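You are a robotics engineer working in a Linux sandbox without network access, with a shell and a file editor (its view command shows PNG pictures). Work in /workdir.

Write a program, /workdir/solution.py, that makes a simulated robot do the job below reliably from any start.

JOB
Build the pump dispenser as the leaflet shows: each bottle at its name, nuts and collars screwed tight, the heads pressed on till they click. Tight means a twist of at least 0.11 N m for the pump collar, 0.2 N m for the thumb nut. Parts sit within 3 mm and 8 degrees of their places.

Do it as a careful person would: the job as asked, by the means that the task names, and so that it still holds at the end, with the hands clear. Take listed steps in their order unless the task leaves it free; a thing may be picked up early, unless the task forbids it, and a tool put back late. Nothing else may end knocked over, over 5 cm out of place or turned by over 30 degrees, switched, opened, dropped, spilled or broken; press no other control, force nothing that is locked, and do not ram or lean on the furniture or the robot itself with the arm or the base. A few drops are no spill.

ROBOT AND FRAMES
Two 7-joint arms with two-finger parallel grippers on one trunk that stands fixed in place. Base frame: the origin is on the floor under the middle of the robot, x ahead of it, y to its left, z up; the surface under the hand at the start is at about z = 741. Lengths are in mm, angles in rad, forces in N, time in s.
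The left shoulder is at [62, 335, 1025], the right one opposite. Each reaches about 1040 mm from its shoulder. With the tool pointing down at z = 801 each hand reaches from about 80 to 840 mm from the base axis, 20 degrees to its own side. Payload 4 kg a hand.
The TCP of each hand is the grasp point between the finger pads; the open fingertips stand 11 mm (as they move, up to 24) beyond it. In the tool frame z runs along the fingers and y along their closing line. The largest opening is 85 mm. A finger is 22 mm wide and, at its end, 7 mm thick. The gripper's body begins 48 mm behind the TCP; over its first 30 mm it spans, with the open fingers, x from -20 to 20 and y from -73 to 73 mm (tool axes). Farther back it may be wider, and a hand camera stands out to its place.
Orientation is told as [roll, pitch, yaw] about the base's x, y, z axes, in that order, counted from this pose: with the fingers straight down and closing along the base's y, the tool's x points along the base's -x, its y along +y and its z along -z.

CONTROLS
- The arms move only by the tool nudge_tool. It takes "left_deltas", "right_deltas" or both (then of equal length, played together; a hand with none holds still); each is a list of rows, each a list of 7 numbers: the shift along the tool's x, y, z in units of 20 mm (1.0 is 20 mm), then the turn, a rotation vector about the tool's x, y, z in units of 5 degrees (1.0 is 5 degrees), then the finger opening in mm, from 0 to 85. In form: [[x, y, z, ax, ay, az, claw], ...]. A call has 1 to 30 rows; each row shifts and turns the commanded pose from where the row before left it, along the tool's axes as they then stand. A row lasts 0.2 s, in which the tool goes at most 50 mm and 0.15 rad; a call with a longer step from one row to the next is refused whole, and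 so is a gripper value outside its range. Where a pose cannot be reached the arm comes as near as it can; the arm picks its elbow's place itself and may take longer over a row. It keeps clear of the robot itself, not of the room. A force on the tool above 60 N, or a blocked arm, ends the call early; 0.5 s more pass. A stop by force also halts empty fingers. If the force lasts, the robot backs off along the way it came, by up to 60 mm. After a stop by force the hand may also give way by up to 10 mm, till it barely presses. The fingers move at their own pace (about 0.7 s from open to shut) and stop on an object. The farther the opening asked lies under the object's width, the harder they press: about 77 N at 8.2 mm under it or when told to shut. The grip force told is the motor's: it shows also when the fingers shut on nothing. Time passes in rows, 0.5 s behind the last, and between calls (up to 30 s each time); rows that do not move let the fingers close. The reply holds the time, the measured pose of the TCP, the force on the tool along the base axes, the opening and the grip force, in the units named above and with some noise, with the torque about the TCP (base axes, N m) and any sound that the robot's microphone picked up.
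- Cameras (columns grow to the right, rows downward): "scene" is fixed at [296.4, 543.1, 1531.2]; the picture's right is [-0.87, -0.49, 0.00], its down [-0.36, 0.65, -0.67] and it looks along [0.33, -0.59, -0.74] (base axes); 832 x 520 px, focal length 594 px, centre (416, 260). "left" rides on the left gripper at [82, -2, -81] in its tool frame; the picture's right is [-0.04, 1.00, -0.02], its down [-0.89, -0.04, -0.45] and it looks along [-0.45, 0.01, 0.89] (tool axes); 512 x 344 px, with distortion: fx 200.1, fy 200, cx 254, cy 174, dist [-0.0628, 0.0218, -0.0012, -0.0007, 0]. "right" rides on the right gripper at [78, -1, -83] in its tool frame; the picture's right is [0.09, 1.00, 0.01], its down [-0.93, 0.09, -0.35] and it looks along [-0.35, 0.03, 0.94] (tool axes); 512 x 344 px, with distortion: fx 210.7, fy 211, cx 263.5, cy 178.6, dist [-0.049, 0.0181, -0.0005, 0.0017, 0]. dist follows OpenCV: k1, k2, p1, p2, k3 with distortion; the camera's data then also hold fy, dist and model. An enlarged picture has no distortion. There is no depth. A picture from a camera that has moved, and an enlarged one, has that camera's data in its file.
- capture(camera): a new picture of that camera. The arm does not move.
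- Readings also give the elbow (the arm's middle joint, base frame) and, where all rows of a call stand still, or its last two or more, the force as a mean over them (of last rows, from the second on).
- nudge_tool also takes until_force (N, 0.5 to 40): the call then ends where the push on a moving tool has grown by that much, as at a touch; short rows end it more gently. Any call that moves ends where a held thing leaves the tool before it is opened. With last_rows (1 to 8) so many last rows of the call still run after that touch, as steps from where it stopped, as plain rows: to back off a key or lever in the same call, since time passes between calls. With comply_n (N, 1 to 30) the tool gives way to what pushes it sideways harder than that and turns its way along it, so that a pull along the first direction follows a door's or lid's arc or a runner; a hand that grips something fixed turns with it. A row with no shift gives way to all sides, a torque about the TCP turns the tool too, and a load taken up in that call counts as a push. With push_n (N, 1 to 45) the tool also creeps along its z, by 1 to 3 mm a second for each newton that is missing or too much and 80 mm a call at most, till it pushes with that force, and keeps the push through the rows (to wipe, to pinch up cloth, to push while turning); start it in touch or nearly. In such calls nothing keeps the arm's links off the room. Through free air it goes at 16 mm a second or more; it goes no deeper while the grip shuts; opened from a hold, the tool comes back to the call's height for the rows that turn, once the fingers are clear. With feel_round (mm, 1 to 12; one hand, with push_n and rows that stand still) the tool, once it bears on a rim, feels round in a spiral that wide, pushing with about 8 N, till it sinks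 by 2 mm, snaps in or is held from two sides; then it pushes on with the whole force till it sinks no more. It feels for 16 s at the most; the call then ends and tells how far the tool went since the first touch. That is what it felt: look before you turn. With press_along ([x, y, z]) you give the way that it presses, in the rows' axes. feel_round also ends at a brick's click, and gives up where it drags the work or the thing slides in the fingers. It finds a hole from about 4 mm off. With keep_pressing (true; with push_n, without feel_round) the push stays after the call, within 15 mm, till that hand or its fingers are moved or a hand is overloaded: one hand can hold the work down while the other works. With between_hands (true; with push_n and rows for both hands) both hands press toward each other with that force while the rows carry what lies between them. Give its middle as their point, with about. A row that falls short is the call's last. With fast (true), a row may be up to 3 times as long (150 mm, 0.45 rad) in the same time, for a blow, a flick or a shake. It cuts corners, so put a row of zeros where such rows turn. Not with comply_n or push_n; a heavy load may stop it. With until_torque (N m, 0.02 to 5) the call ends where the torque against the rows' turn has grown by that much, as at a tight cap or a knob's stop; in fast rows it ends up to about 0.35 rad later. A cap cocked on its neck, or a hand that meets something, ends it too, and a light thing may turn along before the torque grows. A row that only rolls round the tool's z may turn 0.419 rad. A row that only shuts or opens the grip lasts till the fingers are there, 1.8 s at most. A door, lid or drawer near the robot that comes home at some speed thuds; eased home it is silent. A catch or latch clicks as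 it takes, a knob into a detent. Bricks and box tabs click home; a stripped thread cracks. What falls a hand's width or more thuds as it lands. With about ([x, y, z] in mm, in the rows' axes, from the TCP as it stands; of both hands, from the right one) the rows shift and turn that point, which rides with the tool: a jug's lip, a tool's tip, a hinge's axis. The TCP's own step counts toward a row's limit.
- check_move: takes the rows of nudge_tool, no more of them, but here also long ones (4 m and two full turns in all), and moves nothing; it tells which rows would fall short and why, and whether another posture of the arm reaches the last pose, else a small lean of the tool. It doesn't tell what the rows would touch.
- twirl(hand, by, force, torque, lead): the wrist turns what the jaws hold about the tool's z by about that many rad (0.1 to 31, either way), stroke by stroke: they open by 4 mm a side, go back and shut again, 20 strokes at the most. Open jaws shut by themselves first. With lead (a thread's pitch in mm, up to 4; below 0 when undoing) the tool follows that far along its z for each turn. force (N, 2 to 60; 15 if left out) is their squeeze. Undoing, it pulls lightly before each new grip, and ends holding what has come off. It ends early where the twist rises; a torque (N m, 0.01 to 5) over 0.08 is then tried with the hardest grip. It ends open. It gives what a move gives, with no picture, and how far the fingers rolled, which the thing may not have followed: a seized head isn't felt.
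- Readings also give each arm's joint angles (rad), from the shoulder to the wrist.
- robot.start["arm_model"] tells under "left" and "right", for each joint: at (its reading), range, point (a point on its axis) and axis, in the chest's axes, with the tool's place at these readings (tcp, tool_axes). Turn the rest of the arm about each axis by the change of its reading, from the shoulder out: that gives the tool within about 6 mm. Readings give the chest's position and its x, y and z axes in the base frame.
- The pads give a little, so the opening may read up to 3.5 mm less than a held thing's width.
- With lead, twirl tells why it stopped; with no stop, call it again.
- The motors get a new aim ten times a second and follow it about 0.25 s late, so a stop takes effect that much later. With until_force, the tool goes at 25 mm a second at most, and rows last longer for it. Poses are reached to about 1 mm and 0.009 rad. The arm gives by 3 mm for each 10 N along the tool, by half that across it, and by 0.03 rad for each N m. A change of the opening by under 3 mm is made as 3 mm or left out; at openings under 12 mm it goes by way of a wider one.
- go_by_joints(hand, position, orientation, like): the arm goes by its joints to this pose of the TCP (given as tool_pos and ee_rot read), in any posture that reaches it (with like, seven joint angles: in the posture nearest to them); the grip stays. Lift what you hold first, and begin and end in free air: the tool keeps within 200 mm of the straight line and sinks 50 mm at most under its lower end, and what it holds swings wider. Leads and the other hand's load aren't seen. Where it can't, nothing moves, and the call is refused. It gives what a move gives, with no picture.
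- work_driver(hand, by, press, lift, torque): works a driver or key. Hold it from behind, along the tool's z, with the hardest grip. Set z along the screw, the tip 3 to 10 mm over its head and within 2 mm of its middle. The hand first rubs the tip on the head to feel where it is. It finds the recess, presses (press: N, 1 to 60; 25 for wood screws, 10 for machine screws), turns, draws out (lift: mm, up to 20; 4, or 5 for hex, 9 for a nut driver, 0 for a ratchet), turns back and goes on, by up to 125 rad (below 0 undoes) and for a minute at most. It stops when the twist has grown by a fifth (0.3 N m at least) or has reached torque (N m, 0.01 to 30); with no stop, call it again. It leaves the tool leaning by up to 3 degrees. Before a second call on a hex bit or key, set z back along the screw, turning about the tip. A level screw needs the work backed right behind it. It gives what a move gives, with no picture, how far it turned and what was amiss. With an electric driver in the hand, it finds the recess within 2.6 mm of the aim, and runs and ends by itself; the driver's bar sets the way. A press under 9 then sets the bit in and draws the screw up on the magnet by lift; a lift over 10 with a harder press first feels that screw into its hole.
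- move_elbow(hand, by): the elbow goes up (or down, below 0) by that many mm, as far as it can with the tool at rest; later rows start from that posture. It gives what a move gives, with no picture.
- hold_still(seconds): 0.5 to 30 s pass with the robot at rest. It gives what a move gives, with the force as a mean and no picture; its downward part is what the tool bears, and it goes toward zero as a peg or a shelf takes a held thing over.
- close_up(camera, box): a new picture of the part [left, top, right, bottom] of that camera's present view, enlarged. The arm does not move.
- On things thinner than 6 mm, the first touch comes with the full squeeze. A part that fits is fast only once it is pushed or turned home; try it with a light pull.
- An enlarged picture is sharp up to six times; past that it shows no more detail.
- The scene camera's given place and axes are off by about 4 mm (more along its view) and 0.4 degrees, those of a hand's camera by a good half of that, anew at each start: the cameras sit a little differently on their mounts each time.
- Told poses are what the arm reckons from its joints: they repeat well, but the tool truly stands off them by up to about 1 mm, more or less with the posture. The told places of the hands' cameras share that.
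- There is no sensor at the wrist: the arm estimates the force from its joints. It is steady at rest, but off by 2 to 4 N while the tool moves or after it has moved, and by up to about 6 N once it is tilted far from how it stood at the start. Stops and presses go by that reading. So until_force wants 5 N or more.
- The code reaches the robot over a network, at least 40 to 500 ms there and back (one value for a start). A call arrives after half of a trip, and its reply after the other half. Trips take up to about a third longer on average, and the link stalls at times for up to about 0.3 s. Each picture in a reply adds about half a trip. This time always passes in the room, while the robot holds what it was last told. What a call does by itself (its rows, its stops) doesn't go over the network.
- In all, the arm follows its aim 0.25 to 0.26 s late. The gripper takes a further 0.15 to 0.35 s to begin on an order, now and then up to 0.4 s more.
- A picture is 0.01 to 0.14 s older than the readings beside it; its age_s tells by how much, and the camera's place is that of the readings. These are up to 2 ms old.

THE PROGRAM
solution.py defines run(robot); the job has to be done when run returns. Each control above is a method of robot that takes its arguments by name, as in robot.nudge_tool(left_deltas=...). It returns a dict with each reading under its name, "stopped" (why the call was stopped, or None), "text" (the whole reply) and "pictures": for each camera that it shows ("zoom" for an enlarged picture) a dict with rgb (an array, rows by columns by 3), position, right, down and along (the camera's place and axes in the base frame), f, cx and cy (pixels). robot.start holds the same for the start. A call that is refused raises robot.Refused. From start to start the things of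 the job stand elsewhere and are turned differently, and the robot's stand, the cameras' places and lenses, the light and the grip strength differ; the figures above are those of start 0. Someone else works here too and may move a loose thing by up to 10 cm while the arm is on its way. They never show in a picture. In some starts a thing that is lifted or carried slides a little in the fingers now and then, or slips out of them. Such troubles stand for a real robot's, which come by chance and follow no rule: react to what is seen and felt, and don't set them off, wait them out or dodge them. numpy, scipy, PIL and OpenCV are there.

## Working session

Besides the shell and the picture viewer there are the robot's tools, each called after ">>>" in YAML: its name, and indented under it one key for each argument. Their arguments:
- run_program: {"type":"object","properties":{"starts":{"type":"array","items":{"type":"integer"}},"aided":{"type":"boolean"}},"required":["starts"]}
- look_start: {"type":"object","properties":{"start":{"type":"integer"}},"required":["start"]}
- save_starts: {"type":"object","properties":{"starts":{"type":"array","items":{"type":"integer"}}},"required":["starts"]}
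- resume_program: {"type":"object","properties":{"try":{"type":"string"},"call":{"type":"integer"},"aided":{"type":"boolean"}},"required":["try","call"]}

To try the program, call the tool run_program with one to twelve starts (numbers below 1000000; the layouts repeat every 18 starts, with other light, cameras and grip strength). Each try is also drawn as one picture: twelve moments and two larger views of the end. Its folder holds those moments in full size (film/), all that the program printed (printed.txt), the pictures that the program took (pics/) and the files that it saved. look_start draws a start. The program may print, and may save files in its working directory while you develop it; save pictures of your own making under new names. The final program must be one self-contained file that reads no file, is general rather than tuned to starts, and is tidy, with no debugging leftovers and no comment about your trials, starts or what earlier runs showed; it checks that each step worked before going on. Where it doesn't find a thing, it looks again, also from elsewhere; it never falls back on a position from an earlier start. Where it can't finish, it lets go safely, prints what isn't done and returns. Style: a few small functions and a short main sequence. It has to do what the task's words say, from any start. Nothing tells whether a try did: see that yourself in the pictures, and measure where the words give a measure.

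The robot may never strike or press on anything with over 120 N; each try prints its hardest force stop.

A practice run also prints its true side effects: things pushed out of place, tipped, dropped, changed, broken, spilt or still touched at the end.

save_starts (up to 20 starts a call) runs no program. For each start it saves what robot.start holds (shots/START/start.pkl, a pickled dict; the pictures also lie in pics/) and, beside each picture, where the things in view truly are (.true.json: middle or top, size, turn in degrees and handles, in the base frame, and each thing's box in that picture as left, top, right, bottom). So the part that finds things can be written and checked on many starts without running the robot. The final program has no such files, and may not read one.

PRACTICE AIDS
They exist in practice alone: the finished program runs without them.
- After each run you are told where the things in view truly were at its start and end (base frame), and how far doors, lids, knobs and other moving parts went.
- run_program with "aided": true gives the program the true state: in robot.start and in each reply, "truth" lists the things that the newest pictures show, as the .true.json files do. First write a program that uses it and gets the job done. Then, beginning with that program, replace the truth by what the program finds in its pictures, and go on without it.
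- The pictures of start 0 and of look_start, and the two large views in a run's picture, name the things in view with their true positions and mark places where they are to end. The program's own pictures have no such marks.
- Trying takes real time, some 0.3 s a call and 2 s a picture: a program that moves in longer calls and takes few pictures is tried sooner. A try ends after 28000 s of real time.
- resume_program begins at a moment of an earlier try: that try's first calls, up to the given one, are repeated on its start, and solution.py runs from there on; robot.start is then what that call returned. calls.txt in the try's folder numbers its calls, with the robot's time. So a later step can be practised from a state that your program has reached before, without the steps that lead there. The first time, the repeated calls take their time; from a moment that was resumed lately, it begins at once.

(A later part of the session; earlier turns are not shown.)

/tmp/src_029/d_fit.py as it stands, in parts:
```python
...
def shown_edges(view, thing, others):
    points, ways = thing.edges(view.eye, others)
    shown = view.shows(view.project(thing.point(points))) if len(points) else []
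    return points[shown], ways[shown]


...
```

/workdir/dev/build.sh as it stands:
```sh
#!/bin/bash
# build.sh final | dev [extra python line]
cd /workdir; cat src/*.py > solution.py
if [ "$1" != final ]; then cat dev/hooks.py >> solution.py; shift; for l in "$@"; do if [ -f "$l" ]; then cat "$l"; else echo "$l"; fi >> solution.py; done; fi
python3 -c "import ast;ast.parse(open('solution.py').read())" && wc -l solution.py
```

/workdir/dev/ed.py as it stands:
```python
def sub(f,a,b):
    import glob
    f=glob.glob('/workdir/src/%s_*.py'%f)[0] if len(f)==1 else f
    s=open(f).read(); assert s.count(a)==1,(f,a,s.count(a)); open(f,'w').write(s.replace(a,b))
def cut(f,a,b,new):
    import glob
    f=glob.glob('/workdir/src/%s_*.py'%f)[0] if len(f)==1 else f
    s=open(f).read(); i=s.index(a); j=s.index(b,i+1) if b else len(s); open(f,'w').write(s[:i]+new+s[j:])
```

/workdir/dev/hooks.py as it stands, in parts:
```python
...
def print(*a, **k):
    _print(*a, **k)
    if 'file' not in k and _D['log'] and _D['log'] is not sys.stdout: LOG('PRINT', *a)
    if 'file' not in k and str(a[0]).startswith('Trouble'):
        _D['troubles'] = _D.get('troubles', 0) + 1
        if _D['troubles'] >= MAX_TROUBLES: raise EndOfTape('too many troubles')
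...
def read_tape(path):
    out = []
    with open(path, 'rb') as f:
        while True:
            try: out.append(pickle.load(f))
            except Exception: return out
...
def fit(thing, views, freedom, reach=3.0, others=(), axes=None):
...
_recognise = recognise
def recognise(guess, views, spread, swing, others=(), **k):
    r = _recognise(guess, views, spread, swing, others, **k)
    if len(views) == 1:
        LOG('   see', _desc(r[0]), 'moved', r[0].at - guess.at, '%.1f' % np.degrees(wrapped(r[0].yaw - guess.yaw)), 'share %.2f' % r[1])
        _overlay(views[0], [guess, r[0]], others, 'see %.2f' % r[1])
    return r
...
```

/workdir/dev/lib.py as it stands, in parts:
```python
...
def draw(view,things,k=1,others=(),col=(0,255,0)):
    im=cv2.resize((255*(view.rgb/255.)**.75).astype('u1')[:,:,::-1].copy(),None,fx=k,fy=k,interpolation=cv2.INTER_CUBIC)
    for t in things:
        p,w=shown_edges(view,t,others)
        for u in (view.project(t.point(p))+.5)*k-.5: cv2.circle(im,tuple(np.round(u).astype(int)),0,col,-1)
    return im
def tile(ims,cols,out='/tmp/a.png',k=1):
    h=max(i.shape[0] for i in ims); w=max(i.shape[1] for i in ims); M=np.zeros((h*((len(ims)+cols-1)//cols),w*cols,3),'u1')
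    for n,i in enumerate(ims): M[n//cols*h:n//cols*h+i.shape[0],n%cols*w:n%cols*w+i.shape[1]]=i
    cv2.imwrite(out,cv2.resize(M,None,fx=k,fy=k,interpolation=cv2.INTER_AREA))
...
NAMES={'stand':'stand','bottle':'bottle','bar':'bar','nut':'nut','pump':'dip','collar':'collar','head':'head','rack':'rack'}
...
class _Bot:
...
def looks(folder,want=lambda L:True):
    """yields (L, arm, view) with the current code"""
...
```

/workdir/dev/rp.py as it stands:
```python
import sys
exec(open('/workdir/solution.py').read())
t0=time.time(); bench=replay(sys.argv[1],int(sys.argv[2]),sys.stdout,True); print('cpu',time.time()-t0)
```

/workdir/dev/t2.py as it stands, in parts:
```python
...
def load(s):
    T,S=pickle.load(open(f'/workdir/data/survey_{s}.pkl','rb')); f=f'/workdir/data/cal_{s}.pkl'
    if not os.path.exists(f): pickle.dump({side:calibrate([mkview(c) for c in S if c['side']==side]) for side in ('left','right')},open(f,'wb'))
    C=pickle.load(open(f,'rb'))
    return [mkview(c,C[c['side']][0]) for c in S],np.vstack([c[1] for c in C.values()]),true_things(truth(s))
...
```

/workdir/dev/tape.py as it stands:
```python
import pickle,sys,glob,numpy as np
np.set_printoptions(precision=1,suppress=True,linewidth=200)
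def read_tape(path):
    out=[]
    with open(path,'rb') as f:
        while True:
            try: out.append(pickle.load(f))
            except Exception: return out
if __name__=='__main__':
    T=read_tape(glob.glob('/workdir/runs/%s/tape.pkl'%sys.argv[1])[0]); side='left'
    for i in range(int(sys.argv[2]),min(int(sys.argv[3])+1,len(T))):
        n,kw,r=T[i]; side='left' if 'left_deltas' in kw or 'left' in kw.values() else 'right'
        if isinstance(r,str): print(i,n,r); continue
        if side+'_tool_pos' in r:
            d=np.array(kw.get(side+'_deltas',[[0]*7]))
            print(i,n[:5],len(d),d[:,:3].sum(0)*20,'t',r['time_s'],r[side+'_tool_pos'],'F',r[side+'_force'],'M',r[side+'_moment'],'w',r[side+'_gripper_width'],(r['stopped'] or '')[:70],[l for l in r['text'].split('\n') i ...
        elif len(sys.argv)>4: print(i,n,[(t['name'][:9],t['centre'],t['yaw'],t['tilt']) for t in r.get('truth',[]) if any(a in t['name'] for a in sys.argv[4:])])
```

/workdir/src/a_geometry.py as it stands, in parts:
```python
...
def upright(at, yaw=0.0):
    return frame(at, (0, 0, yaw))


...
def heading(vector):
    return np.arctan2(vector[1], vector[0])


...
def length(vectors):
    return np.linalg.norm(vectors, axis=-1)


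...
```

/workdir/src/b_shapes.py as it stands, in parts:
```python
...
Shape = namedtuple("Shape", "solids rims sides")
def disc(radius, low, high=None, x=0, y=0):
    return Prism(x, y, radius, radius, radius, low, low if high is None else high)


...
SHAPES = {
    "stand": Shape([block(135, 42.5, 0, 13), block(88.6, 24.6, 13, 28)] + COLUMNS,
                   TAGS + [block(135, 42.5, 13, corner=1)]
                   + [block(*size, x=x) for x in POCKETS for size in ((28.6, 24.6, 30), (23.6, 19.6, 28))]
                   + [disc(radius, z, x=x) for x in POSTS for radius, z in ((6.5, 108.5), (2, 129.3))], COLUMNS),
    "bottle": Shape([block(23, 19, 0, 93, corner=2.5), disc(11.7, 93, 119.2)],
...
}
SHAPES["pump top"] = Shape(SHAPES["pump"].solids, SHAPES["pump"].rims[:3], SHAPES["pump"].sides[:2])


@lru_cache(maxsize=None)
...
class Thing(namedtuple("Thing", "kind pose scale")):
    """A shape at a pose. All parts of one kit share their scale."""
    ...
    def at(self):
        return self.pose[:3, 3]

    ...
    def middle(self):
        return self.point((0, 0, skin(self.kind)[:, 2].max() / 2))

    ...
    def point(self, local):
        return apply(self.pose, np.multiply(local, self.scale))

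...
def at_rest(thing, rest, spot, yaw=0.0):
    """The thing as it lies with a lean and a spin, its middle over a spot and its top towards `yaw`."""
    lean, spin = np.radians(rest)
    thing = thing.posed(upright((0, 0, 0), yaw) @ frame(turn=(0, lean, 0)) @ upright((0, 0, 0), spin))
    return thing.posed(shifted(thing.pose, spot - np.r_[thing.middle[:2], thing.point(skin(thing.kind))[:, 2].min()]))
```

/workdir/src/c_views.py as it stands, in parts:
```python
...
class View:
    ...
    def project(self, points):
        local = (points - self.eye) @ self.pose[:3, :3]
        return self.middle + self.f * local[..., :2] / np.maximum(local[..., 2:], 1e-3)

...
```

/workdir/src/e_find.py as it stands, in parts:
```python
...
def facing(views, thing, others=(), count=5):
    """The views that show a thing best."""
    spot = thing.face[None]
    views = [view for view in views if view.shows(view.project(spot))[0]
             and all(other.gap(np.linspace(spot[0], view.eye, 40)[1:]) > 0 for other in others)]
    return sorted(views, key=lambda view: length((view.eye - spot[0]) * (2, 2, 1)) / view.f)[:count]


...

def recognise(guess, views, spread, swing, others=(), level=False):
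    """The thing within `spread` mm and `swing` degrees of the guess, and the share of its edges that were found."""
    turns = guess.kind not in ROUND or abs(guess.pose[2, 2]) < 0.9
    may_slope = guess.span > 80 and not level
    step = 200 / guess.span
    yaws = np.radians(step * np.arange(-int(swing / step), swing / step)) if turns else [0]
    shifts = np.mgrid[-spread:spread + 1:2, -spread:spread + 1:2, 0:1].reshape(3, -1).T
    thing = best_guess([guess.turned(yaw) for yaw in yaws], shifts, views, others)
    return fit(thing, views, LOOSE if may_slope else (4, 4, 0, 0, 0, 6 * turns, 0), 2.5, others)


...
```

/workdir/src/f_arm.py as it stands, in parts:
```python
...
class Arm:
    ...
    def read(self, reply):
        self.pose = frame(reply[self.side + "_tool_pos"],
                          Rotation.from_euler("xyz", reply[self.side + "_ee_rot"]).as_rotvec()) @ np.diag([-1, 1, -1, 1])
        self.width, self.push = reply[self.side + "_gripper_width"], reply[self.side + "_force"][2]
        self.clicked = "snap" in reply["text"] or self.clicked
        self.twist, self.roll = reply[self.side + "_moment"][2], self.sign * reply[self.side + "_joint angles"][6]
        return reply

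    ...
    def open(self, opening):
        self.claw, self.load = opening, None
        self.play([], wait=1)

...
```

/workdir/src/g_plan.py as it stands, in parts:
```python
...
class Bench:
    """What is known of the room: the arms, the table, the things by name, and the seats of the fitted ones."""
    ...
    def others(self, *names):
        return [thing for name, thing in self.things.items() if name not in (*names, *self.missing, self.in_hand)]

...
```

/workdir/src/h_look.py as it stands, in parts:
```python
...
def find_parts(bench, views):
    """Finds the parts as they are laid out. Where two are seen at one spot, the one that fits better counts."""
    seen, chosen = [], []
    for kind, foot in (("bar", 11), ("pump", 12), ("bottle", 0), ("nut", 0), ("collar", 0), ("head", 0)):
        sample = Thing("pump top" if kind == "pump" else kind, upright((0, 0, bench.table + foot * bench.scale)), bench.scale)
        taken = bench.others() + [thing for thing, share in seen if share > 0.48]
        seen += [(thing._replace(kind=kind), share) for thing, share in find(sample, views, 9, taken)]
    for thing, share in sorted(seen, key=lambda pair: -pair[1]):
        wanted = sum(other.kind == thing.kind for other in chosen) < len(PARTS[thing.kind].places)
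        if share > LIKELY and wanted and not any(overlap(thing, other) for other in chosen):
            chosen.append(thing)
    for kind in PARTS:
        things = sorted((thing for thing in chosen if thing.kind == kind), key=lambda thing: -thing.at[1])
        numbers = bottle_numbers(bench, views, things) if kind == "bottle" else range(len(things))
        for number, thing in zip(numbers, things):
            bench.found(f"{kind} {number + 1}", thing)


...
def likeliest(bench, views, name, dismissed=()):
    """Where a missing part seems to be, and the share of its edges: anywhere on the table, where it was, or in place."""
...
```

```bash
cd /workdir && cat dev/sim_plan.py dev/sim_fall.py dev/h2.py
```

```text
exec(open('/workdir/dev/lib.py').read())
class Fake:
    def __init__(s,n): s.start=pickle.load(open(f'/workdir/shots/{n}/start.pkl','rb'))
def bench_for(n):
    b=Bench(Fake(n)); TT=true_things(truth(n)); st=[t for t in TT if t.kind=='stand'][0]; b.table=st.at[2]; b.scale=st.scale; b.things['stand']=st
    for kind in PARTS:
        for i,t in enumerate(sorted((t for t in TT if t.kind==kind),key=lambda t:-t.at[1])):
            if kind not in('bar','pump'): t=t.posed(raised(t.pose,b.table-t.at[2]))
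            b.things[f'{kind} {i+1}']=t
    p=[t.at for t in TT if t.kind=='pump']; b.things['rack']=Thing('rack',upright((*np.mean(p,0)[:2],b.table),heading(p[0]-p[1])),b.scale); b.bar_rest=b.things['bar 1'].at
    return b
if __name__=='__main__':
  for n in map(int,sys.argv[1:]):
    b=bench_for(n); st=b.things['stand']; t0=time.time(); o=overreach(b,[st.pose])[0]; print(n,'over %.0f'%o,end=' ')
    if o>0:
        p=better_stand_pose(b); b.move_stand(p); print('move',(p[:2,3]-st.at[:2]).round(),'%.0f'%np.degrees(b.things['stand'].yaw-st.yaw),'gap %.0f'%min(b.things['stand'].gap(t.point(skin(t.kind))) for t in b.others('stand')),end=' ')
    for kind,part in PARTS.items():
        print('|',kind,end=' ')
        for i,x in enumerate(part.places):
            name=f'{kind} {i+1}'
            if name not in b.things: continue
            if kind=='bottle': x=part.places[(i+n)%3]
            goals=[b.seat(kind,x,part.stroke)@upright((0,0,0),a) for a in np.radians(part.turns)]
            for _ in range(3):
                try: plan,direct=plan_for(b,name,goals)
                except Trouble as e: print('FAIL',end=' '); break
                print('%s%d%s'%(plan.arm.side[0],round(np.degrees(np.arcsin(plan.grip[2,0]))),'' if direct else '>'),end=' ')
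                b.things[name]=b.things[name].posed(plan.goal)
                if direct: break
            b.fitted(name,b.things[name].posed(raised(goals[0],-part.stroke*b.scale)))
            if kind in PITCHES:
                w=b.things[name]; poses=screwing_poses(w); arm,helper=sorted(b.arms,key=lambda arm: arm.strain(poses).min()+9*(arm.sign*x>0))
                try: p=steadying_pose(b,helper,w); print('(%s%d,%d)'%(helper.side[0],np.degrees(np.arccos(-p[2,2])),Thing('twirl',upright(w.at),1).gap(apply(p,hand_points(0)),150)),end=' ')
                except Trouble: print('(FAIL)',end=' ')
    print('t %.0f'%(time.time()-t0),flush=True)
__name__='x'; exec(open('/workdir/dev/sim_plan.py').read())
rng=np.random.default_rng(int(sys.argv[1]))
for kind in sys.argv[3:]:
  for rest in PARTS[kind].rests:
    if not rest[0]: continue
    for k in range(int(sys.argv[2])):
        n=rng.integers(18); b=bench_for(n); b.move_stand(better_stand_pose(b)); name=kind+' 2'; t0=time.time()
        for nm,kd,x in STEPS:
            if nm==name: break
            b.fitted(nm,Thing(kd,b.seat(kd,x),b.scale))
        while True:
            t=at_rest(Thing(kind,np.eye(4),b.scale),rest,(rng.uniform(480,780),rng.uniform(-330,330),b.table),rng.uniform(-3.14,3.14))
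            if min(o.gap(t.point(skin(kind))) for o in b.others(name))>1: break
        b.things[name]=t; print(kind,rest,t.middle[:2].round(),'%d'%np.degrees(heading(t.pose[:,2])),'gap %d'%b.things['stand'].gap(t.middle[None],200),end=': ')
        for _ in range(5):
            try: plan,direct=plan_for(b,name,b.goals(kind,x))
            except Trouble: print('FAIL',end=' '); break
            w=lambda p:round(np.degrees(np.arccos(-p[2,2])*np.sign(p[2,0])))
            g=b.things[name].posed(plan.goal)
            print('%s %d>%d l%d |'%(plan.arm.side[0],w(b.things[name].pose@plan.grip),w(plan.goal@plan.grip),np.degrees(g.lean)),end=' '); b.things[name]=g
            if direct: break
        print('t%.0f'%(time.time()-t0),flush=True)
exec(open('/workdir/dev/lib.py').read())
rng=np.random.default_rng(0)
def wide(arm,held,view):
    pads=arm.pose@frame((0,0,10))
    guesses=[held.posed(pads@frame(turn=(0,p,0))@inverse(pads)@held.pose) for p in np.radians(np.arange(-9,10,1.5))]
    shifts=np.mgrid[-7:8,0:1,-7:8].reshape(3,-1).T@pads[:3,:3].T
    g=best_guess(guesses,shifts,[view])
    return fit(g,[view],(4,.5,4,.3,4,.3,0),1.5,axes=pads)
def err(t,ref,arm):
    d=t.at-ref.at; x=unit(arm.pose[:3,0]*(1,1,0))
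    return '%5.1f %4.1f %4.1f p%4.1f'%(d@x,d@arm.pose[:3,1],d[2],np.degrees(turn_of(t.pose@inverse(ref.pose)))@arm.pose[:3,1])
for d in sys.argv[1:]:
    last=-9
    for L,a,v in looks(d,lambda L:L['kw'].get('at_load')):
        first=a.held.at[2]<L['table']+14
        if first: ref=a.load
        a.load=ref
        t,s=fit(a.held,[v],(.5,.5,.5,.3,.5,.3,0),1.2,axes=a.pose); t0=time.time()
        print(d[-2:],L['n'],'%-6s'%ref.kind,'T' if first else ' ','tight',err(t,a.held,a),'%.2f'%s,end=' | ')
        for k in range(2):
            g=a.held.posed(a.pose@frame(rng.uniform(-3,3,3)*(1,0,1),(0,rng.uniform(-.06,.06),0))@ref.pose)
            t,s=wide(a,g,v); print(err(t,a.held,a),'%.2f'%s,end=' | ')
        print('%.1f'%(time.time()-t0))
```

```bash
cd /workdir && python3 - <<'E'
exec(open('dev/ed.py').read())
sub('/workdir/dev/hooks.py',"def recognise(guess, views, spread, swing, others=(), **k):\n    r = _recognise(guess, views, spread, swing, others, **k)","def recognise(guess, views, spread, swing, others=(), level=False):\n    r = _recognise(guess, views, spread, swing, others, level)")
E
dev/build.sh dev && (python3 dev/rp.py 027_start2 40 > /tmp/o1 2>&1 & python3 dev/rp.py 029_start1 40 > /tmp/o2 2>&1; wait); cut -c1-330 /tmp/o1 /tmp/o2
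```

```text
1577 solution.py
   0    0.0 TAKE_STOCK
   0    0.0 SURVEY left
  19   39.1 SURVEY right
  38   79.2    find bar@[571.6 135.4 747. ] y39.5 l5.5 0.88 | bar@[522.2  94.6 744.3] y39.6 l5.4 0.70 | bar@[621.  176.2 749.5] y39.5 l5.2 0.60 | bar@[550.7 118.1 746. ] y39.6 l4.4 0.45 |
  38   79.2    find pump top@[ 725.9 -436.2  750.9] y-0.1 l0.0 0.54 | pump top@[ 712.9 -386.7  750.9] y-0.4 l0.0 0.50 | pump top@[ 700.2 -337.2  750.9] y-0.6 l0.0 0.48 | pump top@[766.5 176.1 750.9] y-0.2 l0.0 0.24 |
  38   79.2    find bottle@[754.5 307.8 738.1] y87.2 l0.0 0.77 | bottle@[769.3 175.3 738.1] y-83.6 l0.0 0.66 | bottle@[750.8 106.2 738.1] y-88.5 l0.0 0.60 | bottle@[ 699.7 -336.1  738.1] y-27.5 l0.0 0.21 |
  38   79.2    find nut@[719.1 166.7 738.1] y0.0 l0.0 0.83 | nut@[ 539.  -334.7  738.1] y0.0 l0.0 0.76 | nut@[ 640.5 -474.1  738.1] y0.0 l0.0 0.35 | nut@[ 575.7 -284.1  738.1] y0.0 l0.0 0.33 |
  38   79.2    find collar@[ 553.5 -206.7  738.1] y0.0 l0.0 0.62 | collar@[ 619.5 -336.7  738.1] y0.0 l0.0 0.60 | collar@[ 643.7 -476.6  738.1] y0.0 l0.0 0.41 | collar@[ 469.8 -367.9  738.1] y0.0 l0.0 0.32 |
  38   79.2    find head@[ 468.5 -369.1  738.1] y-120.6 l0.0 0.49 | head@[ 574.6 -277.5  738.1] y-112.5 l0.0 0.49 | head@[694.7 101.8 738.1] y-53.9 l0.0 0.37 | head@[ 650.8 -481.8  738.1] y24.3 l0.0 0.30 |
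  38   79.2 DRAW_STAND_NEAR
tape: upto
cpu 44.14794039726257
   0    0.0 TAKE_STOCK
   0    0.0 SURVEY left
  19   36.7 SURVEY right
  38   74.2    find bar@[545.5 163.4 753.3] y29.4 l3.4 0.59 | bar@[496.2 135.  748.7] y29.8 l4.4 0.40 | bar@[595.  191.2 756. ] y29.5 l3.1 0.39 | bar@[564.9 174.1 754.4] y29.4 l3.1 0.38 |
  38   74.2    find pump top@[ 769.  -340.6  754.9] y-0.2 l0.0 0.54 | pump top@[ 756.9 -383.8  754.9] y0.1 l0.0 0.53 | pump top@[ 781.6 -298.   754.9] y-0.8 l0.0 0.53 | pump top@[644.6 352.5 754.9] y-1.0 l0.0 0.21 |
  38   74.2    find bottle@[748.3 266.6 743.8] y-84.6 l0.0 0.66 | bottle@[644.6 352.3 743.8] y85.1 l0.0 0.66 | bottle@[825.1 160.1 743.8] y69.0 l0.0 0.53 | bottle@[ 622.  -311.7  743.8] y21.9 l0.0 0.11 |
  38   74.2    find nut@[684.5 139.8 743.8] y0.0 l0.0 0.86 | nut@[ 665.2 -395.9  743.8] y0.0 l0.0 0.80 | nut@[726.8 171.6 743.8] y0.0 l0.0 0.33 | nut@[ 626.5 -303.3  743.8] y0.0 l0.0 0.31 |
  38   74.2    find collar@[ 629.7 -304.7  743.8] y0.0 l0.0 0.72 | collar@[ 612.5 -197.4  743.8] y0.0 l0.0 0.71 | collar@[ 685.4 -231.7  743.8] y0.0 l0.0 0.64 | collar@[721.8 169.7 743.8] y0.0 l0.0 0.28 |
  38   74.2    find head@[ 571.9 -419.1  743.8] y-62.7 l0.0 0.47 | head@[722.4 172.7 743.8] y-106.4 l0.0 0.45 | head@[ 483.3 -215.8  743.8] y-127.1 l0.0 0.45 | head@[558.9 221.2 743.8] y96.7 l0.0 0.24 |
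  38   74.2 DRAW_STAND_NEAR
tape: upto
cpu 43.05471730232239
```

```bash
cd /workdir && grep -h "find " runs/027_start2/log.txt runs/029_start1/log.txt runs/029_start4/log.txt | head -20 | cut -c1-260; diff <(sed -n '/^SHAPES/,/^}/p' /tmp/src_029/b_shapes.py) <(sed -n '/^SHAPES/,/^}/p' src/b_shapes.py)
```

```text
  38   79.2    find bar@[571.6 135.4 747. ] y39.5 l5.5 0.88 |
  38   79.2    find pump@[ 725.9 -436.2  750.9] y0.0 l0.0 0.54 | pump@[ 713.  -386.8  750.9] y0.0 l0.0 0.50 | pump@[ 700.2 -337.2  750.9] y0.0 l0.0 0.48 |
  38   79.2    find bottle@[754.5 307.9 738.1] y87.2 l0.0 0.78 | bottle@[769.2 175.4 738.1] y-83.6 l0.0 0.68 | bottle@[750.7 106.3 738.1] y-88.7 l0.0 0.62 |
  38   79.2    find collar@[ 553.5 -206.7  738.1] y0.0 l0.0 0.62 | collar@[ 619.5 -336.7  738.1] y0.0 l0.0 0.60 | collar@[ 643.7 -476.6  738.1] y0.0 l0.0 0.41 |
  38   79.2    find nut@[719.1 166.7 738.1] y0.0 l0.0 0.83 | nut@[ 539.  -334.7  738.1] y0.0 l0.0 0.76 |
  38   79.2    find head@[ 468.5 -368.9  738.1] y-120.7 l0.0 0.52 | head@[ 574.4 -277.6  738.1] y-113.0 l0.0 0.52 | head@[694.8 101.8 738.1] y-54.0 l0.0 0.45 |
  76  189.2    find bar@[571.4 135.4 746.8] y39.5 l5.9 0.90 |
  76  189.2    find pump@[ 726.  -436.8  750.3] y0.0 l0.0 0.55 | pump@[ 712.8 -386.8  750.3] y0.0 l0.0 0.55 | pump@[ 700.5 -337.7  750.3] y0.0 l0.0 0.54 |
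  76  189.2    find bottle@[754.7 307.8 737.5] y87.8 l0.0 0.69 | bottle@[769.2 175.2 737.5] y-83.9 l0.0 0.62 | bottle@[750.7 106.1 737.5] y-87.7 l0.0 0.60 |
  76  189.2    find collar@[ 553.7 -206.9  737.5] y0.0 l0.0 0.62 | collar@[ 619.3 -337.2  737.5] y0.0 l0.0 0.61 | collar@[ 644.  -476.9  737.5] y0.0 l0.0 0.40 |
  76  189.2    find nut@[719.2 166.5 737.5] y0.0 l0.0 0.79 | nut@[ 538.9 -334.8  737.5] y0.0 l0.0 0.77 |
  76  189.2    find head@[ 468.8 -368.7  737.5] y-119.7 l0.0 0.54 | head@[ 574.4 -278.3  737.5] y-114.6 l0.0 0.51 | head@[694.5 101.4 737.5] y-54.1 l0.0 0.48 |
 114  299.4    find bar@[571.3 135.4 747. ] y39.5 l5.6 0.88 |
 114  299.4    find pump@[ 725.6 -436.7  749.8] y0.0 l0.0 0.57 | pump@[ 712.9 -386.7  749.8] y0.0 l0.0 0.55 | pump@[ 700.5 -337.5  749.8] y0.0 l0.0 0.51 |
 114  299.4    find bottle@[754.7 307.6 736.9] y86.8 l0.0 0.64 | bottle@[750.7 106.2 736.9] y-88.3 l0.0 0.53 | bottle@[769.  175.7 736.9] y-81.5 l0.0 0.51 |
 114  299.4    find collar@[ 553.7 -206.6  736.9] y0.0 l0.0 0.59 | collar@[ 619.2 -336.7  736.9] y0.0 l0.0 0.59 | collar@[ 643.9 -476.4  736.9] y0.0 l0.0 0.42 |
 114  299.4    find nut@[ 538.8 -334.7  736.9] y0.0 l0.0 0.78 | nut@[719.1 166.7 736.9] y0.0 l0.0 0.69 |
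 114  299.4    find head@[ 574.7 -277.9  736.9] y-113.6 l0.0 0.56 | head@[ 468.5 -369.1  736.9] y-120.6 l0.0 0.54 | head@[695.2 101.6 736.9] y-54.6 l0.0 0.46 |
  38   74.2    find bar@[545.5 163.4 753.3] y29.4 l3.4 0.59 | bar@[496.2 135.  748.7] y29.8 l4.4 0.40 |
  38   74.2    find pump top@[ 769.  -340.6  754.9] y-0.2 l0.0 0.54 | pump top@[ 756.9 -383.8  754.9] y0.1 l0.0 0.53 | pump top@[ 781.6 -298.   754.9] y-0.8 l0.0 0.53 | pump top@[644.6 352.5 754.9] y-1.0 l0.0 0.21 |
11c11,12
<                  [disc(13.1, 14), disc(3.75, 14), disc(13.4, 4)], [disc(13.5, 4, 13.5)]),
---
>                  [disc(13.1, 14), disc(3.75, 14), disc(13.4, 4), disc(8, 0), disc(3.75, 0)],
>                  [disc(13.5, 4, 13.5), disc(8, 0, 4)]),
15,17c16,20
<     "collar": Shape([disc(16.5, 0, 20.6)], [disc(16.45, 20.6), disc(7.25, 21), disc(16.5, 0)], [disc(16.5, 0, 20)]),
<     "head": Shape([disc(11.4, 0, 14), disc(9.5, 14, 16), block(2.4, 13, 5, 11.5, y=-23)],
<                   [disc(9.5, 16), disc(11.4, 14), block(2.4, 11.5, 11.5, y=-23)], []),
---
>     "collar": Shape([disc(16.5, 0, 20.6)], [disc(16.45, 20.6), disc(7.25, 21), disc(16.5, 0), disc(13, 0)],
>                     [disc(16.5, 0, 20)]),
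>     "head": Shape([disc(11.4, 0, 14), disc(9.5, 14, 16), block(0.2, 13, 6, 12.5, y=-23)],
>                   [disc(9.5, 16), disc(11.4, 14), block(2.4, 11.5, 11, y=-23), disc(11.4, 0), disc(4, 0)],
>                   [disc(11.4, 0, 14)]),
80c83
<         return self.point((0, 0, SHAPES[self.kind].rims[0].low))
---
>         return self.point((0, 0, SHAPES[self.kind].rims[0].low)) if self.stands else self.middle
89a93,96
>     @property
>     def stands(self):
>         return self.lean < 0.5
> 
168,171c175,178
< # pressed; entry: how far above that it is free; width, floor: where the fingers hold it and how low they may go;
< # sides: from which sides, in degrees, the camera may look on; turns: the yaws that it may end with;
< # base: the part that it goes onto
< Part = namedtuple("Part", "places seat stroke entry width floor sides turns base")
---
> # pressed; entry: how far above that it is free; width: where the fingers hold it; floor, ceiling: how far they may
> # reach from its top and from its bottom; turns: the yaws, in degrees, that it may end with; base: the part that it
> # goes onto; rests: lean and spin, in degrees, of the ways in which it can lie on the table
> Part = namedtuple("Part", "places seat stroke entry width floor ceiling turns base rests")
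174,179c181,186
<     "bottle": Part(POCKETS, 14, 0, 16, 23.6, 98, ANY, (0, 180), None),
<     "bar": Part((0,), 108.5, 0, 25.5, 38, 0.5, (0, 180), (0, 180), None),
<     "nut": Part(POSTS, 116.5, 6.3, 6.5, 27, 2, ANY, ANY, None),
<     "pump": Part(POCKETS, 37, 0, 97, 12, 101.5, ANY, ANY, "bottle"),
<     "collar": Part(POCKETS, 117.5, 10.2, 34.3, 33, 6, ANY, ANY, "pump"),
<     "head": Part(POCKETS, 152.6, 6.6, 3, 22.8, 2, (70, 80, 90, 100, 110, 250, 260, 270, 280, 290), (0,), "collar"),
---
>     "bottle": Part(POCKETS, 14, 0, 16, 23.6, 98, 132, (0, 180), None, ((0, 0), (90, 0), (90, 90))),
>     "bar": Part((0,), 108.5, 0, 25.5, 38, 0.5, 7.5, (0, 180), None, ((0, 0),)),
>     "nut": Part(POSTS, 116.5, 6.3, 6.5, 27, 2, 12.5, ANY, None, ((0, 0), (90, 0), (180, 0))),
>     "pump": Part(POCKETS, 37, 0, 97, 12, 101.5, 132, ANY, "bottle", ((84.7, 0),)),
>     "collar": Part(POCKETS, 117.5, 10.2, 34.3, 33, 6, 18, ANY, "pump", ((0, 0), (90, 0), (180, 0))),
>     "head": Part(POCKETS, 152.6, 6.6, 3, 22.8, 2, 14.5, (0,), "collar", ((0, 0), (90, 15), (90, 165), (180, 0))),
```

```bash
cd /workdir && cat > dev/h3.py <<'E'
exec(open('/workdir/dev/lib.py').read())
ims=[]
for d in sys.argv[2:]:
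    for L,a,v in looks(d,lambda L:len(L['args'])>0):
        if L['kw'].get('at_load'):
            if a.load.kind!=sys.argv[1]: continue
            t,s=fit(a.held,[v],(.5,.5,.5,.3,.5,.3,0),1.2,axes=a.pose); o=()
        else:
            n=min(L['things'],key=lambda n:length(L['things'][n].face-L['args'][0]) if SHAPES[L['things'][n].kind].rims else 999)
            if L['things'][n].kind!=sys.argv[1]: continue
            o=[t for m,t in L['things'].items() if m!=n]
            t,s=recognise(L['things'][n],[v],8,10,o)
        print(d,L['n'],L['kw'],'%.2f'%s)
        im=draw(v,[t],2,o); c=((v.project(t.middle)+.5)*2).astype(int); im=cv2.copyMakeBorder(im,300,300,300,300,0)[c[1]+60:c[1]+540,c[0]+60:c[0]+540].copy()
        cv2.putText(im,'%d %.2f'%(L['n'],s),(4,16),0,.55,(255,255,0),2); ims.append(im)
tile(ims[:12],4,k=.8)
E
python3 dev/h3.py head 029_start4 029_start1
```

```text
029_start4 495 {} 0.73
029_start4 504 {'at_load': True} 0.44
029_start4 517 {} 0.74
029_start4 520 {} 0.75
029_start4 527 {'at_load': True} 0.57
029_start4 548 {'at_load': True} 0.63
029_start4 562 {} 0.77
029_start4 564 {} 0.77
029_start4 573 {'at_load': True} 0.66
029_start4 585 {} 0.84
029_start1 494 {} 0.81
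029_start1 503 {'at_load': True} 0.45
029_start1 513 {'at_load': True} 0.48
029_start1 524 {'at_load': True} 0.54
029_start1 534 {'at_load': True} 0.51
029_start1 545 {'at_load': True} 0.51
029_start1 555 {'at_load': True} 0.46
029_start1 567 {'at_load': True} 0.59
029_start1 577 {'at_load': True} 0.57
029_start1 601 {'at_load': True} 0.57
029_start1 628 {'at_load': True} 0.56
029_start1 655 {'at_load': True} 0.63
029_start1 681 {'at_load': True} 0.58
029_start1 709 {'at_load': True} 0.60
029_start1 737 {'at_load': True} 0.62
```

View /tmp/a.png

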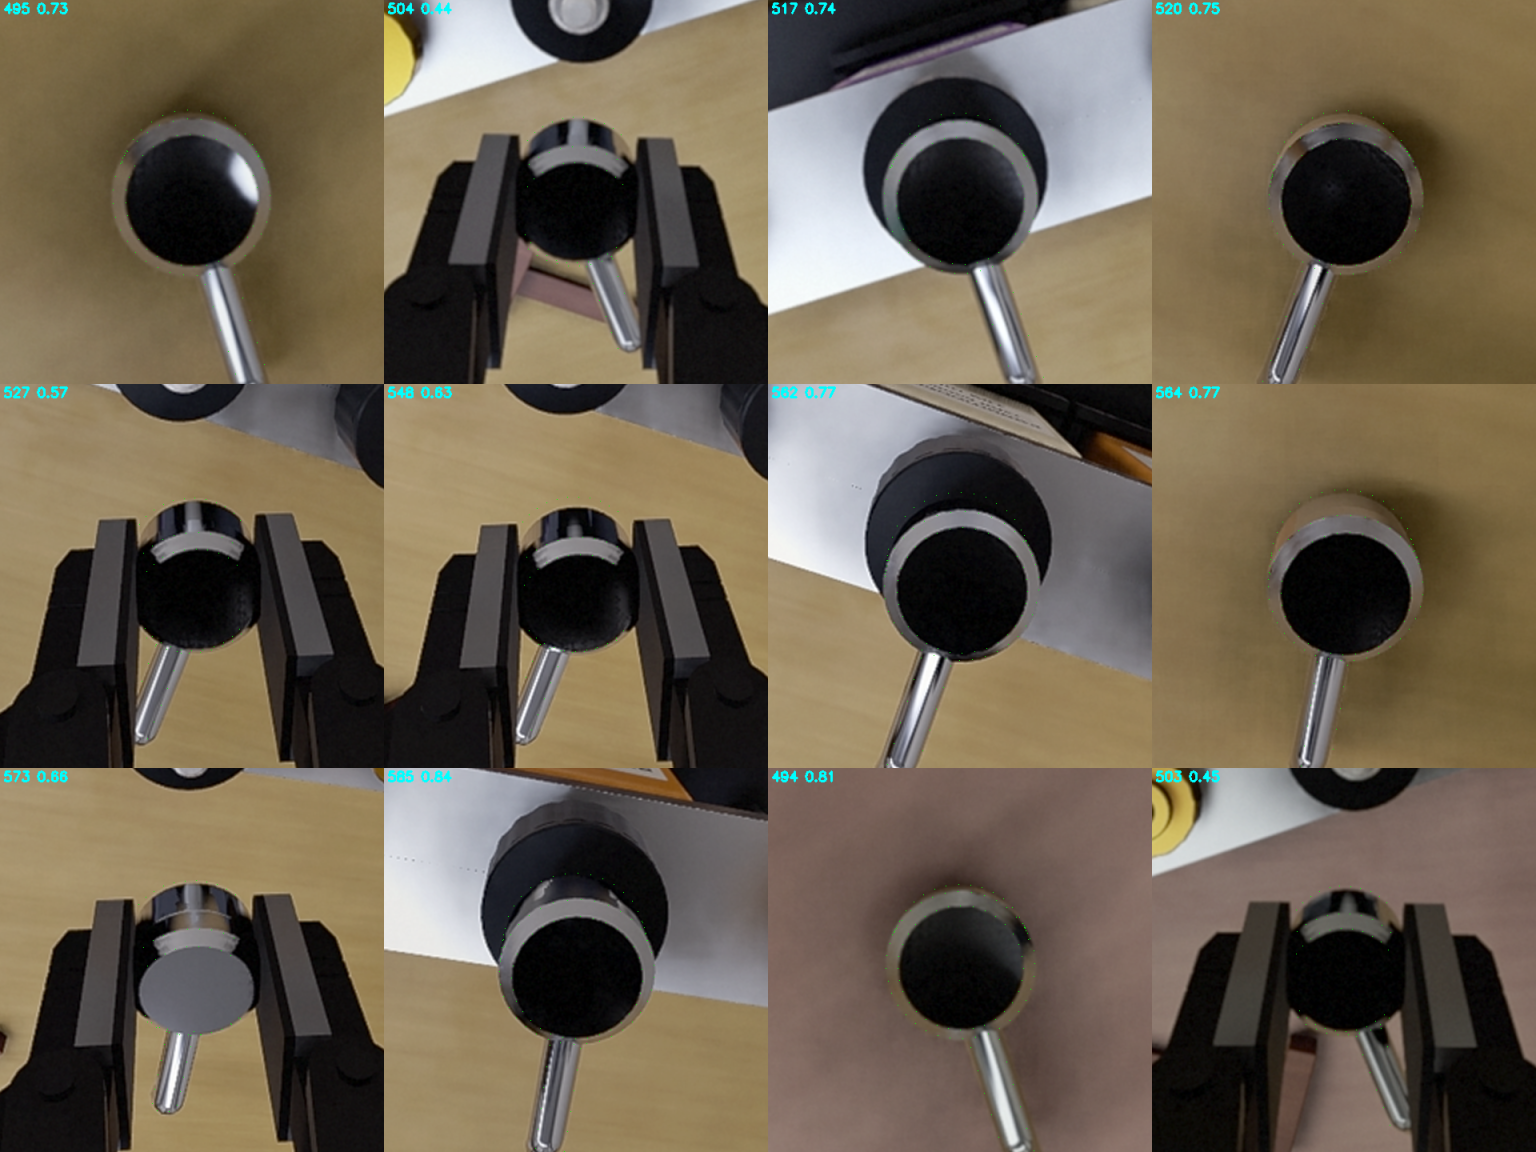

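```bash
cd /workdir && python3 - <<'E'
exec(open('dev/ed.py').read())
sub('b','''SHAPES["pump top"] = Shape(SHAPES["pump"].solids, SHAPES["pump"].rims[:3], SHAPES["pump"].sides[:2])
''','''SHAPES["pump top"] = Shape(SHAPES["pump"].solids, SHAPES["pump"].rims[:3], SHAPES["pump"].sides[:2])
SHAPES["head top"] = Shape(SHAPES["head"].solids, SHAPES["head"].rims[:3], [])
''')
sub('h','''    for kind, foot in (("bar", 11), ("pump", 12), ("bottle", 0), ("nut", 0), ("collar", 0), ("head", 0)):
        sample = Thing("pump top" if kind == "pump" else kind, upright((0, 0, bench.table + foot * bench.scale)), bench.scale)
        taken = bench.others() + [thing for thing, share in seen if share > 0.48]
        seen += [(thing._replace(kind=kind), share) for thing, share in find(sample, views, 9, taken)]
''','''    for shape, foot in (("bar", 11), ("pump top", 12), ("bottle", 0), ("nut", 0), ("collar", 0), ("head top", 0)):
        sample = Thing(shape, upright((0, 0, bench.table + foot * bench.scale)), bench.scale)
        taken = bench.others() + [thing for thing, share in seen if share > 0.48]
        seen += [(thing._replace(kind=shape.split()[0]), share) for thing, share in find(sample, views, 9, taken)]
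''')
E
cat > dev/l1.py <<'E'
exec(open('/workdir/dev/lib.py').read())
d,a,b,name=sys.argv[1],int(sys.argv[2]),int(sys.argv[3]),sys.argv[4]
R=list(looks(d,lambda L:a<=L['n']<=b)); views=[v for L,_,v in R]; L=R[-1][0]
tape=read_tape(f'/workdir/runs/{d}/tape.pkl'); bench=Bench(_Bot(tape)); bench.things=L['things']; bench.table=L['table']; bench.seats=L['seats']; bench.missing={name}; bench.scale=bench.things['stand'].scale
print([ (t['name'],t['centre'],t['tilt'],t['yaw']) for L,_,_ in R for t in L['truth'] if NAMES[name.split()[0]] in t['name']][:6])
_find=find
def desc(t): return '%s %s l%.0f h%.0f'%(t.kind,t.middle.round(1),np.degrees(t.lean),np.degrees(heading(t.pose[:,2])))
def find(*a,**k):
    t0=time.time(); r=_find(*a,**k); print([desc(t)+' %.2f'%s for t,s in r],'%.1fs'%(time.time()-t0)); return r
t,s=likeliest(bench,views,name); print(desc(t),s)
ims=[]
for v in facing(views,t):
    k=4 if v.f<260 else 2
    im=draw(v,[t],k,bench.others()); c=((v.project(t.middle)+.5)*k).astype(int); ims.append(cv2.copyMakeBorder(im,300,300,300,300,0)[c[1]+60:c[1]+540,c[0]+60:c[0]+540])
tile(ims[:3],3)
E
python3 dev/l1.py 029_start1 137 157 "nut 1"; sed -n '/^ 1[23][0-9] /p' runs/029_start1/log.txt | cut -c1-200
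```

```text
[('thumb nut', [665.0, -396.0, 751.0], 0, -45.0), ('thumb nut', [685.0, 140.0, 751.0], 0, -87.0), ('thumb nut', [665.0, -396.0, 751.0], 0, -45.0), ('thumb nut', [685.0, 140.0, 751.0], 0, -87.0), ('thumb nut', [665.0, -396.0, 751.0], 0, -45.0), ('thumb nut', [685.0, 140.0, 751.0], 0, -87.0)]
['nut [741.4 125.2 750.2] l0 h0 0.67', 'nut [590.9 206.8 750.2] l0 h0 0.21', 'nut [526.6  43.1 750.2] l0 h0 0.22', 'nut [495.7  54.5 750.2] l0 h0 0.19'] 0.6s
['nut [496.8  56.2 756.2] l90 h65 0.30', 'nut [571.6 216.  756.2] l90 h-110 0.26', 'nut [549.6 153.3 756.2] l90 h-18 0.32', 'nut [541.9 136.7 756.2] l90 h-8 0.28'] 0.9s
['nut [741.2 125.4 750.2] l180 h0 0.61', 'nut [533.4  43.8 750.2] l180 h0 0.21', 'nut [492.2  59.9 750.2] l180 h0 0.17', 'nut [593.1 211.7 750.2] l180 h0 0.20'] 0.6s
nut [741.4 125.2 750.2] l0 h0 0.6705607476635514
 122  253.1    feel True off [ 0.7 -0.8  7.1] push -0.7
 126  257.8    see bar@[684.7 -42.5 844.4] y-69.2 l0.0 moved [-0.8 -0.6  0. ] -0.1 share 0.70
 126  257.8 FIT_PART nut 1 nut -116
 126  257.8 PICK_UP nut 1 left side15 tilt0
 128  264.8    see nut@[684.3 139.4 743.8] y0.0 l0.0 moved [-0.3 -0.5  0. ] 0.0 share 0.87
 130  269.4    feel False off [ 0.   0.4 -0.5] push -0.1
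 132  272.2    shut 24.5 at [684.3 139.8 769.5] roll -0.7
 134  274.3 INSERT left nut 1 -116
 135  276.7    ! nudge_tool stopped in row 9 (left hand): the held thing left the tool; the commanded pose is now the measured one ['heard: thud']
 135  276.7 PRINT Trouble: the nut is no longer held
 135  276.7 WITHDRAW
 137  279.6 FIT_PART nut 1 nut -116
 137  279.6 SURVEY left
```

```bash
cd /workdir && sed -n '/^ 1[56][0-9] /p' runs/029_start1/log.txt | cut -c1-200; cat > /tmp/x.py <<'E'
exec(open('/workdir/dev/lib.py').read())
ims=[]
for L,a,v in looks('029_start1',lambda L:L['n'] in(128,) or 156<=L['n']<=162 and len(L['args'])):
    t0=L['things']['nut 1']
    for rest in ((0,0),(180,0)):
        t,s=recognise(at_rest(t0,rest,(*t0.at[:2],L['table'])),[v],4,10)
        print(L['n'],rest,t.middle,s)
        im=(255*(v.rgb/255.)**.75).astype('u1')[:,:,::-1].copy(); im=cv2.resize(im,None,fx=2,fy=2,interpolation=cv2.INTER_CUBIC)
        for u in (v.project(t.point(shown_edges(v,t,())[0]))+.5)*2-.5: cv2.circle(im,tuple(np.round(u).astype(int)),1,(255,0,0),-1)
        c=((v.project(t.middle)+.5)*2).astype(int); ims.append(cv2.copyMakeBorder(im,300,300,300,300,0)[c[1]+100:c[1]+500,c[0]+100:c[0]+500])
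tile(ims,4,k=.9)
E
python3 /tmp/x.py
```

```text
 155  312.8    find nut@[740.4 125.3 743.8] y0.0 l0.0 0.61 | nut@[526.6  43.1 743.8] y0.0 l0.0 0.21 |
 155  312.8 PICK_UP nut 1 left side-15 tilt10
 157  319.7    see nut@[741.4 125.2 743.8] y0.0 l0.0 moved [ 1.  -0.1  0. ] 0.0 share 0.76
 159  324.5    feel False off [ 0.7 -0.   0.4] push 0.3
 162  328.5    shut 24.5 at [738.3 125.9 770.6] roll -0.4
 164  330.6 INSERT left nut 1 -116
 166  334.4    hand nut shift [0.5 0.4 0.2] turn [-0.   0.1 -0. ] share 0.57
 166  334.4    hand nut shift [-1.6  0.4  3.9] turn [-0.1  1.1 -0. ] share 0.73
 166  334.4       true in tool [0.6 0.3 9.2] yaw -79 tilt 179
 167  334.4    see bar@[685.4 -44.  844.4] y-69.3 l0.0 moved [ 0.6 -1.5  0. ] -0.1 share 0.43
128 (0, 0) [684.3 139.4 750.2] 0.8705882352941177
128 (180, 0) [683.9 139.2 750.2] 0.5585585585585585
157 (0, 0) [741.4 125.2 750.2] 0.7560975609756098
157 (180, 0) [740.9 125.3 750.2] 0.79
```

View /tmp/a.png

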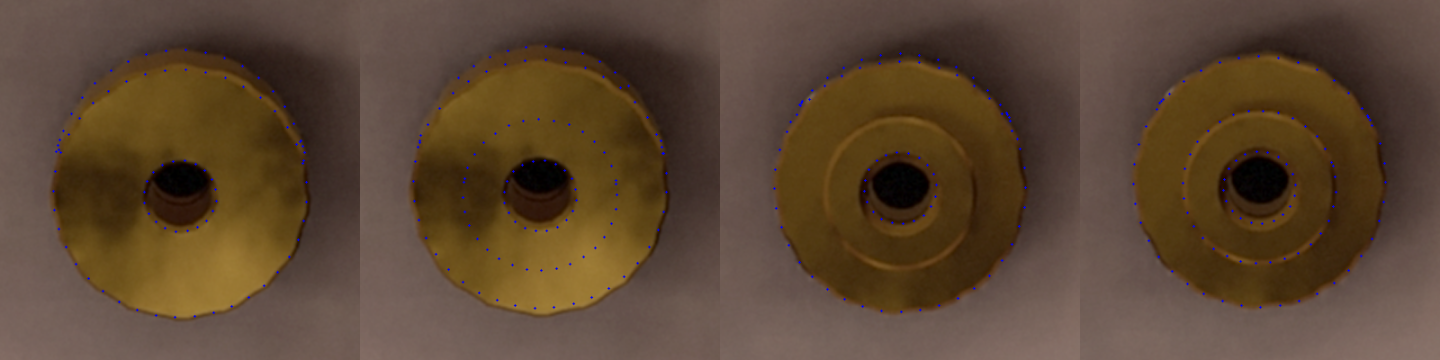

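```bash
cd /workdir && python3 - <<'E'
exec(open('dev/ed.py').read())
sub('b','disc(8, 0), disc(3.75, 0)]','disc(7.8, 0), disc(4.2, 0)]')
E
(timeout 500 python3 dev/sim_fall.py 1 5 pump bottle > /tmp/o1 2>&1 & timeout 500 python3 dev/sim_fall.py 2 3 nut collar head > /tmp/o2 2>&1; wait); cat /tmp/o1 /tmp/o2
```

```text
pump (84.7, 0) [ 765. -235.] 161 gap 102: r 17>-68 l0 | t0
pump (84.7, 0) [574. -51.] 117 gap 47: l 17>-68 l0 | t0
pump (84.7, 0) [ 645. -312.] 91 gap 135: r -16>-16 l84 | l 17>-68 l0 | t1
pump (84.7, 0) [774. 305.] 80 gap 200: l 22>-68 l0 | t0
pump (84.7, 0) [713.  75.] 150 gap 37: FAIL t1
bottle (90, 0) [738. 249.] -10 gap 155: l 17>17 l89 | l 33>-60 l0 | r 0>0 l0 | t0
bottle (90, 0) [682. 277.] 117 gap 83: l -40>53 l0 | l 8>8 l0 | t0
bottle (90, 0) [499. 215.] -120 gap 164: r 27>-68 l0 | r 8>8 l0 | t0
bottle (90, 0) [609. 242.] 47 gap 183: l -40>53 l0 | r 0>0 l0 | t0
bottle (90, 0) [539. 327.] -92 gap 200: r 40>-53 l0 | r 0>0 l0 | t0
bottle (90, 90) [ 502. -160.] 94 gap 118: l -37>53 l0 | r 0>0 l0 | t0
bottle (90, 90) [656. 224.] 81 gap 113: l 52>-38 l0 | r 8>8 l0 | t0
bottle (90, 90) [ 541. -143.] -66 gap 105: r 45>-45 l0 | l 8>8 l0 | t0
bottle (90, 90) [712. 192.] 93 gap 117: l 38>-53 l0 | r 0>0 l0 | t0
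bottle (90, 90) [503.  -8.] -103 gap 106: r -38>53 l0 | l 8>8 l0 | t0
nut (90, 0) [570. 207.] -146 gap 180: l -37>53 l0 | r 0>0 l0 | t3
nut (90, 0) [660. 151.] -112 gap 40: l -17>-17 l89 | r -37>53 l0 | r 0>0 l0 | t2
nut (90, 0) [562. 104.] 22 gap 88: l -30>60 l0 | r 0>0 l0 | t3
nut (180, 0) [525. -44.] 60 gap 101: l -30>60 l89 | l -30>60 l0 | r 0>0 l0 | t2
nut (180, 0) [670. 309.] 65 gap 106: l -38>53 l89 | r -37>53 l0 | r 0>0 l0 | t2
nut (180, 0) [633. 258.] 99 gap 200: l 52>-38 l89 | r -37>53 l0 | r 0>0 l0 | t2
collar (90, 0) [757. -19.] 69 gap 67: l -33>60 l0 | l 0>0 l0 | t0
collar (90, 0) [ 512. -261.] -107 gap 103: r -37>53 l0 | r 0>0 l0 | t0
collar (90, 0) [684. 230.] 51 gap 137: l -33>60 l0 | r 8>8 l0 | t0
collar (180, 0) [739. -41.] 141 gap 57: r 8>8 l180 | l 52>-38 l89 | r -37>53 l0 | r 0>0 l0 | t2
collar (180, 0) [729.  -1.] 69 gap 38: l 60>-33 l89 | r -37>53 l0 | r 0>0 l0 | t1
collar (180, 0) [582.  15.] -102 gap 41: l 60>-33 l89 | r -37>53 l0 | l 8>8 l0 | t1
head (90, 15) [492. 133.] -15 gap 136: l -8>-8 l89 | r -38>53 l0 | r 8>8 l0 | t0
/workdir/dev/sim_fall.py:18: RuntimeWarning: invalid value encountered in arccos
  w=lambda p:round(np.degrees(np.arccos(-p[2,2])*np.sign(p[2,0])))
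head (90, 15) [749. 221.] -41 gap 157: Traceback (most recent call last):
  File "/workdir/dev/sim_fall.py", line 20, in <module>
    print('%s %d>%d l%d |'%(plan.arm.side[0],w(b.things[name].pose@plan.grip),w(plan.goal@plan.grip),np.degrees(g.lean)),end=' '); b.things[name]=g
                                             ~^^^^^^^^^^^^^^^^^^^^^^^^^^^^^^^
  File "/workdir/dev/sim_fall.py", line 18, in <lambda>
    w=lambda p:round(np.degrees(np.arccos(-p[2,2])*np.sign(p[2,0])))
               ~~~~~^^^^^^^^^^^^^^^^^^^^^^^^^^^^^^^^^^^^^^^^^^^^^^^^
ValueError: cannot convert float NaN to integer
```

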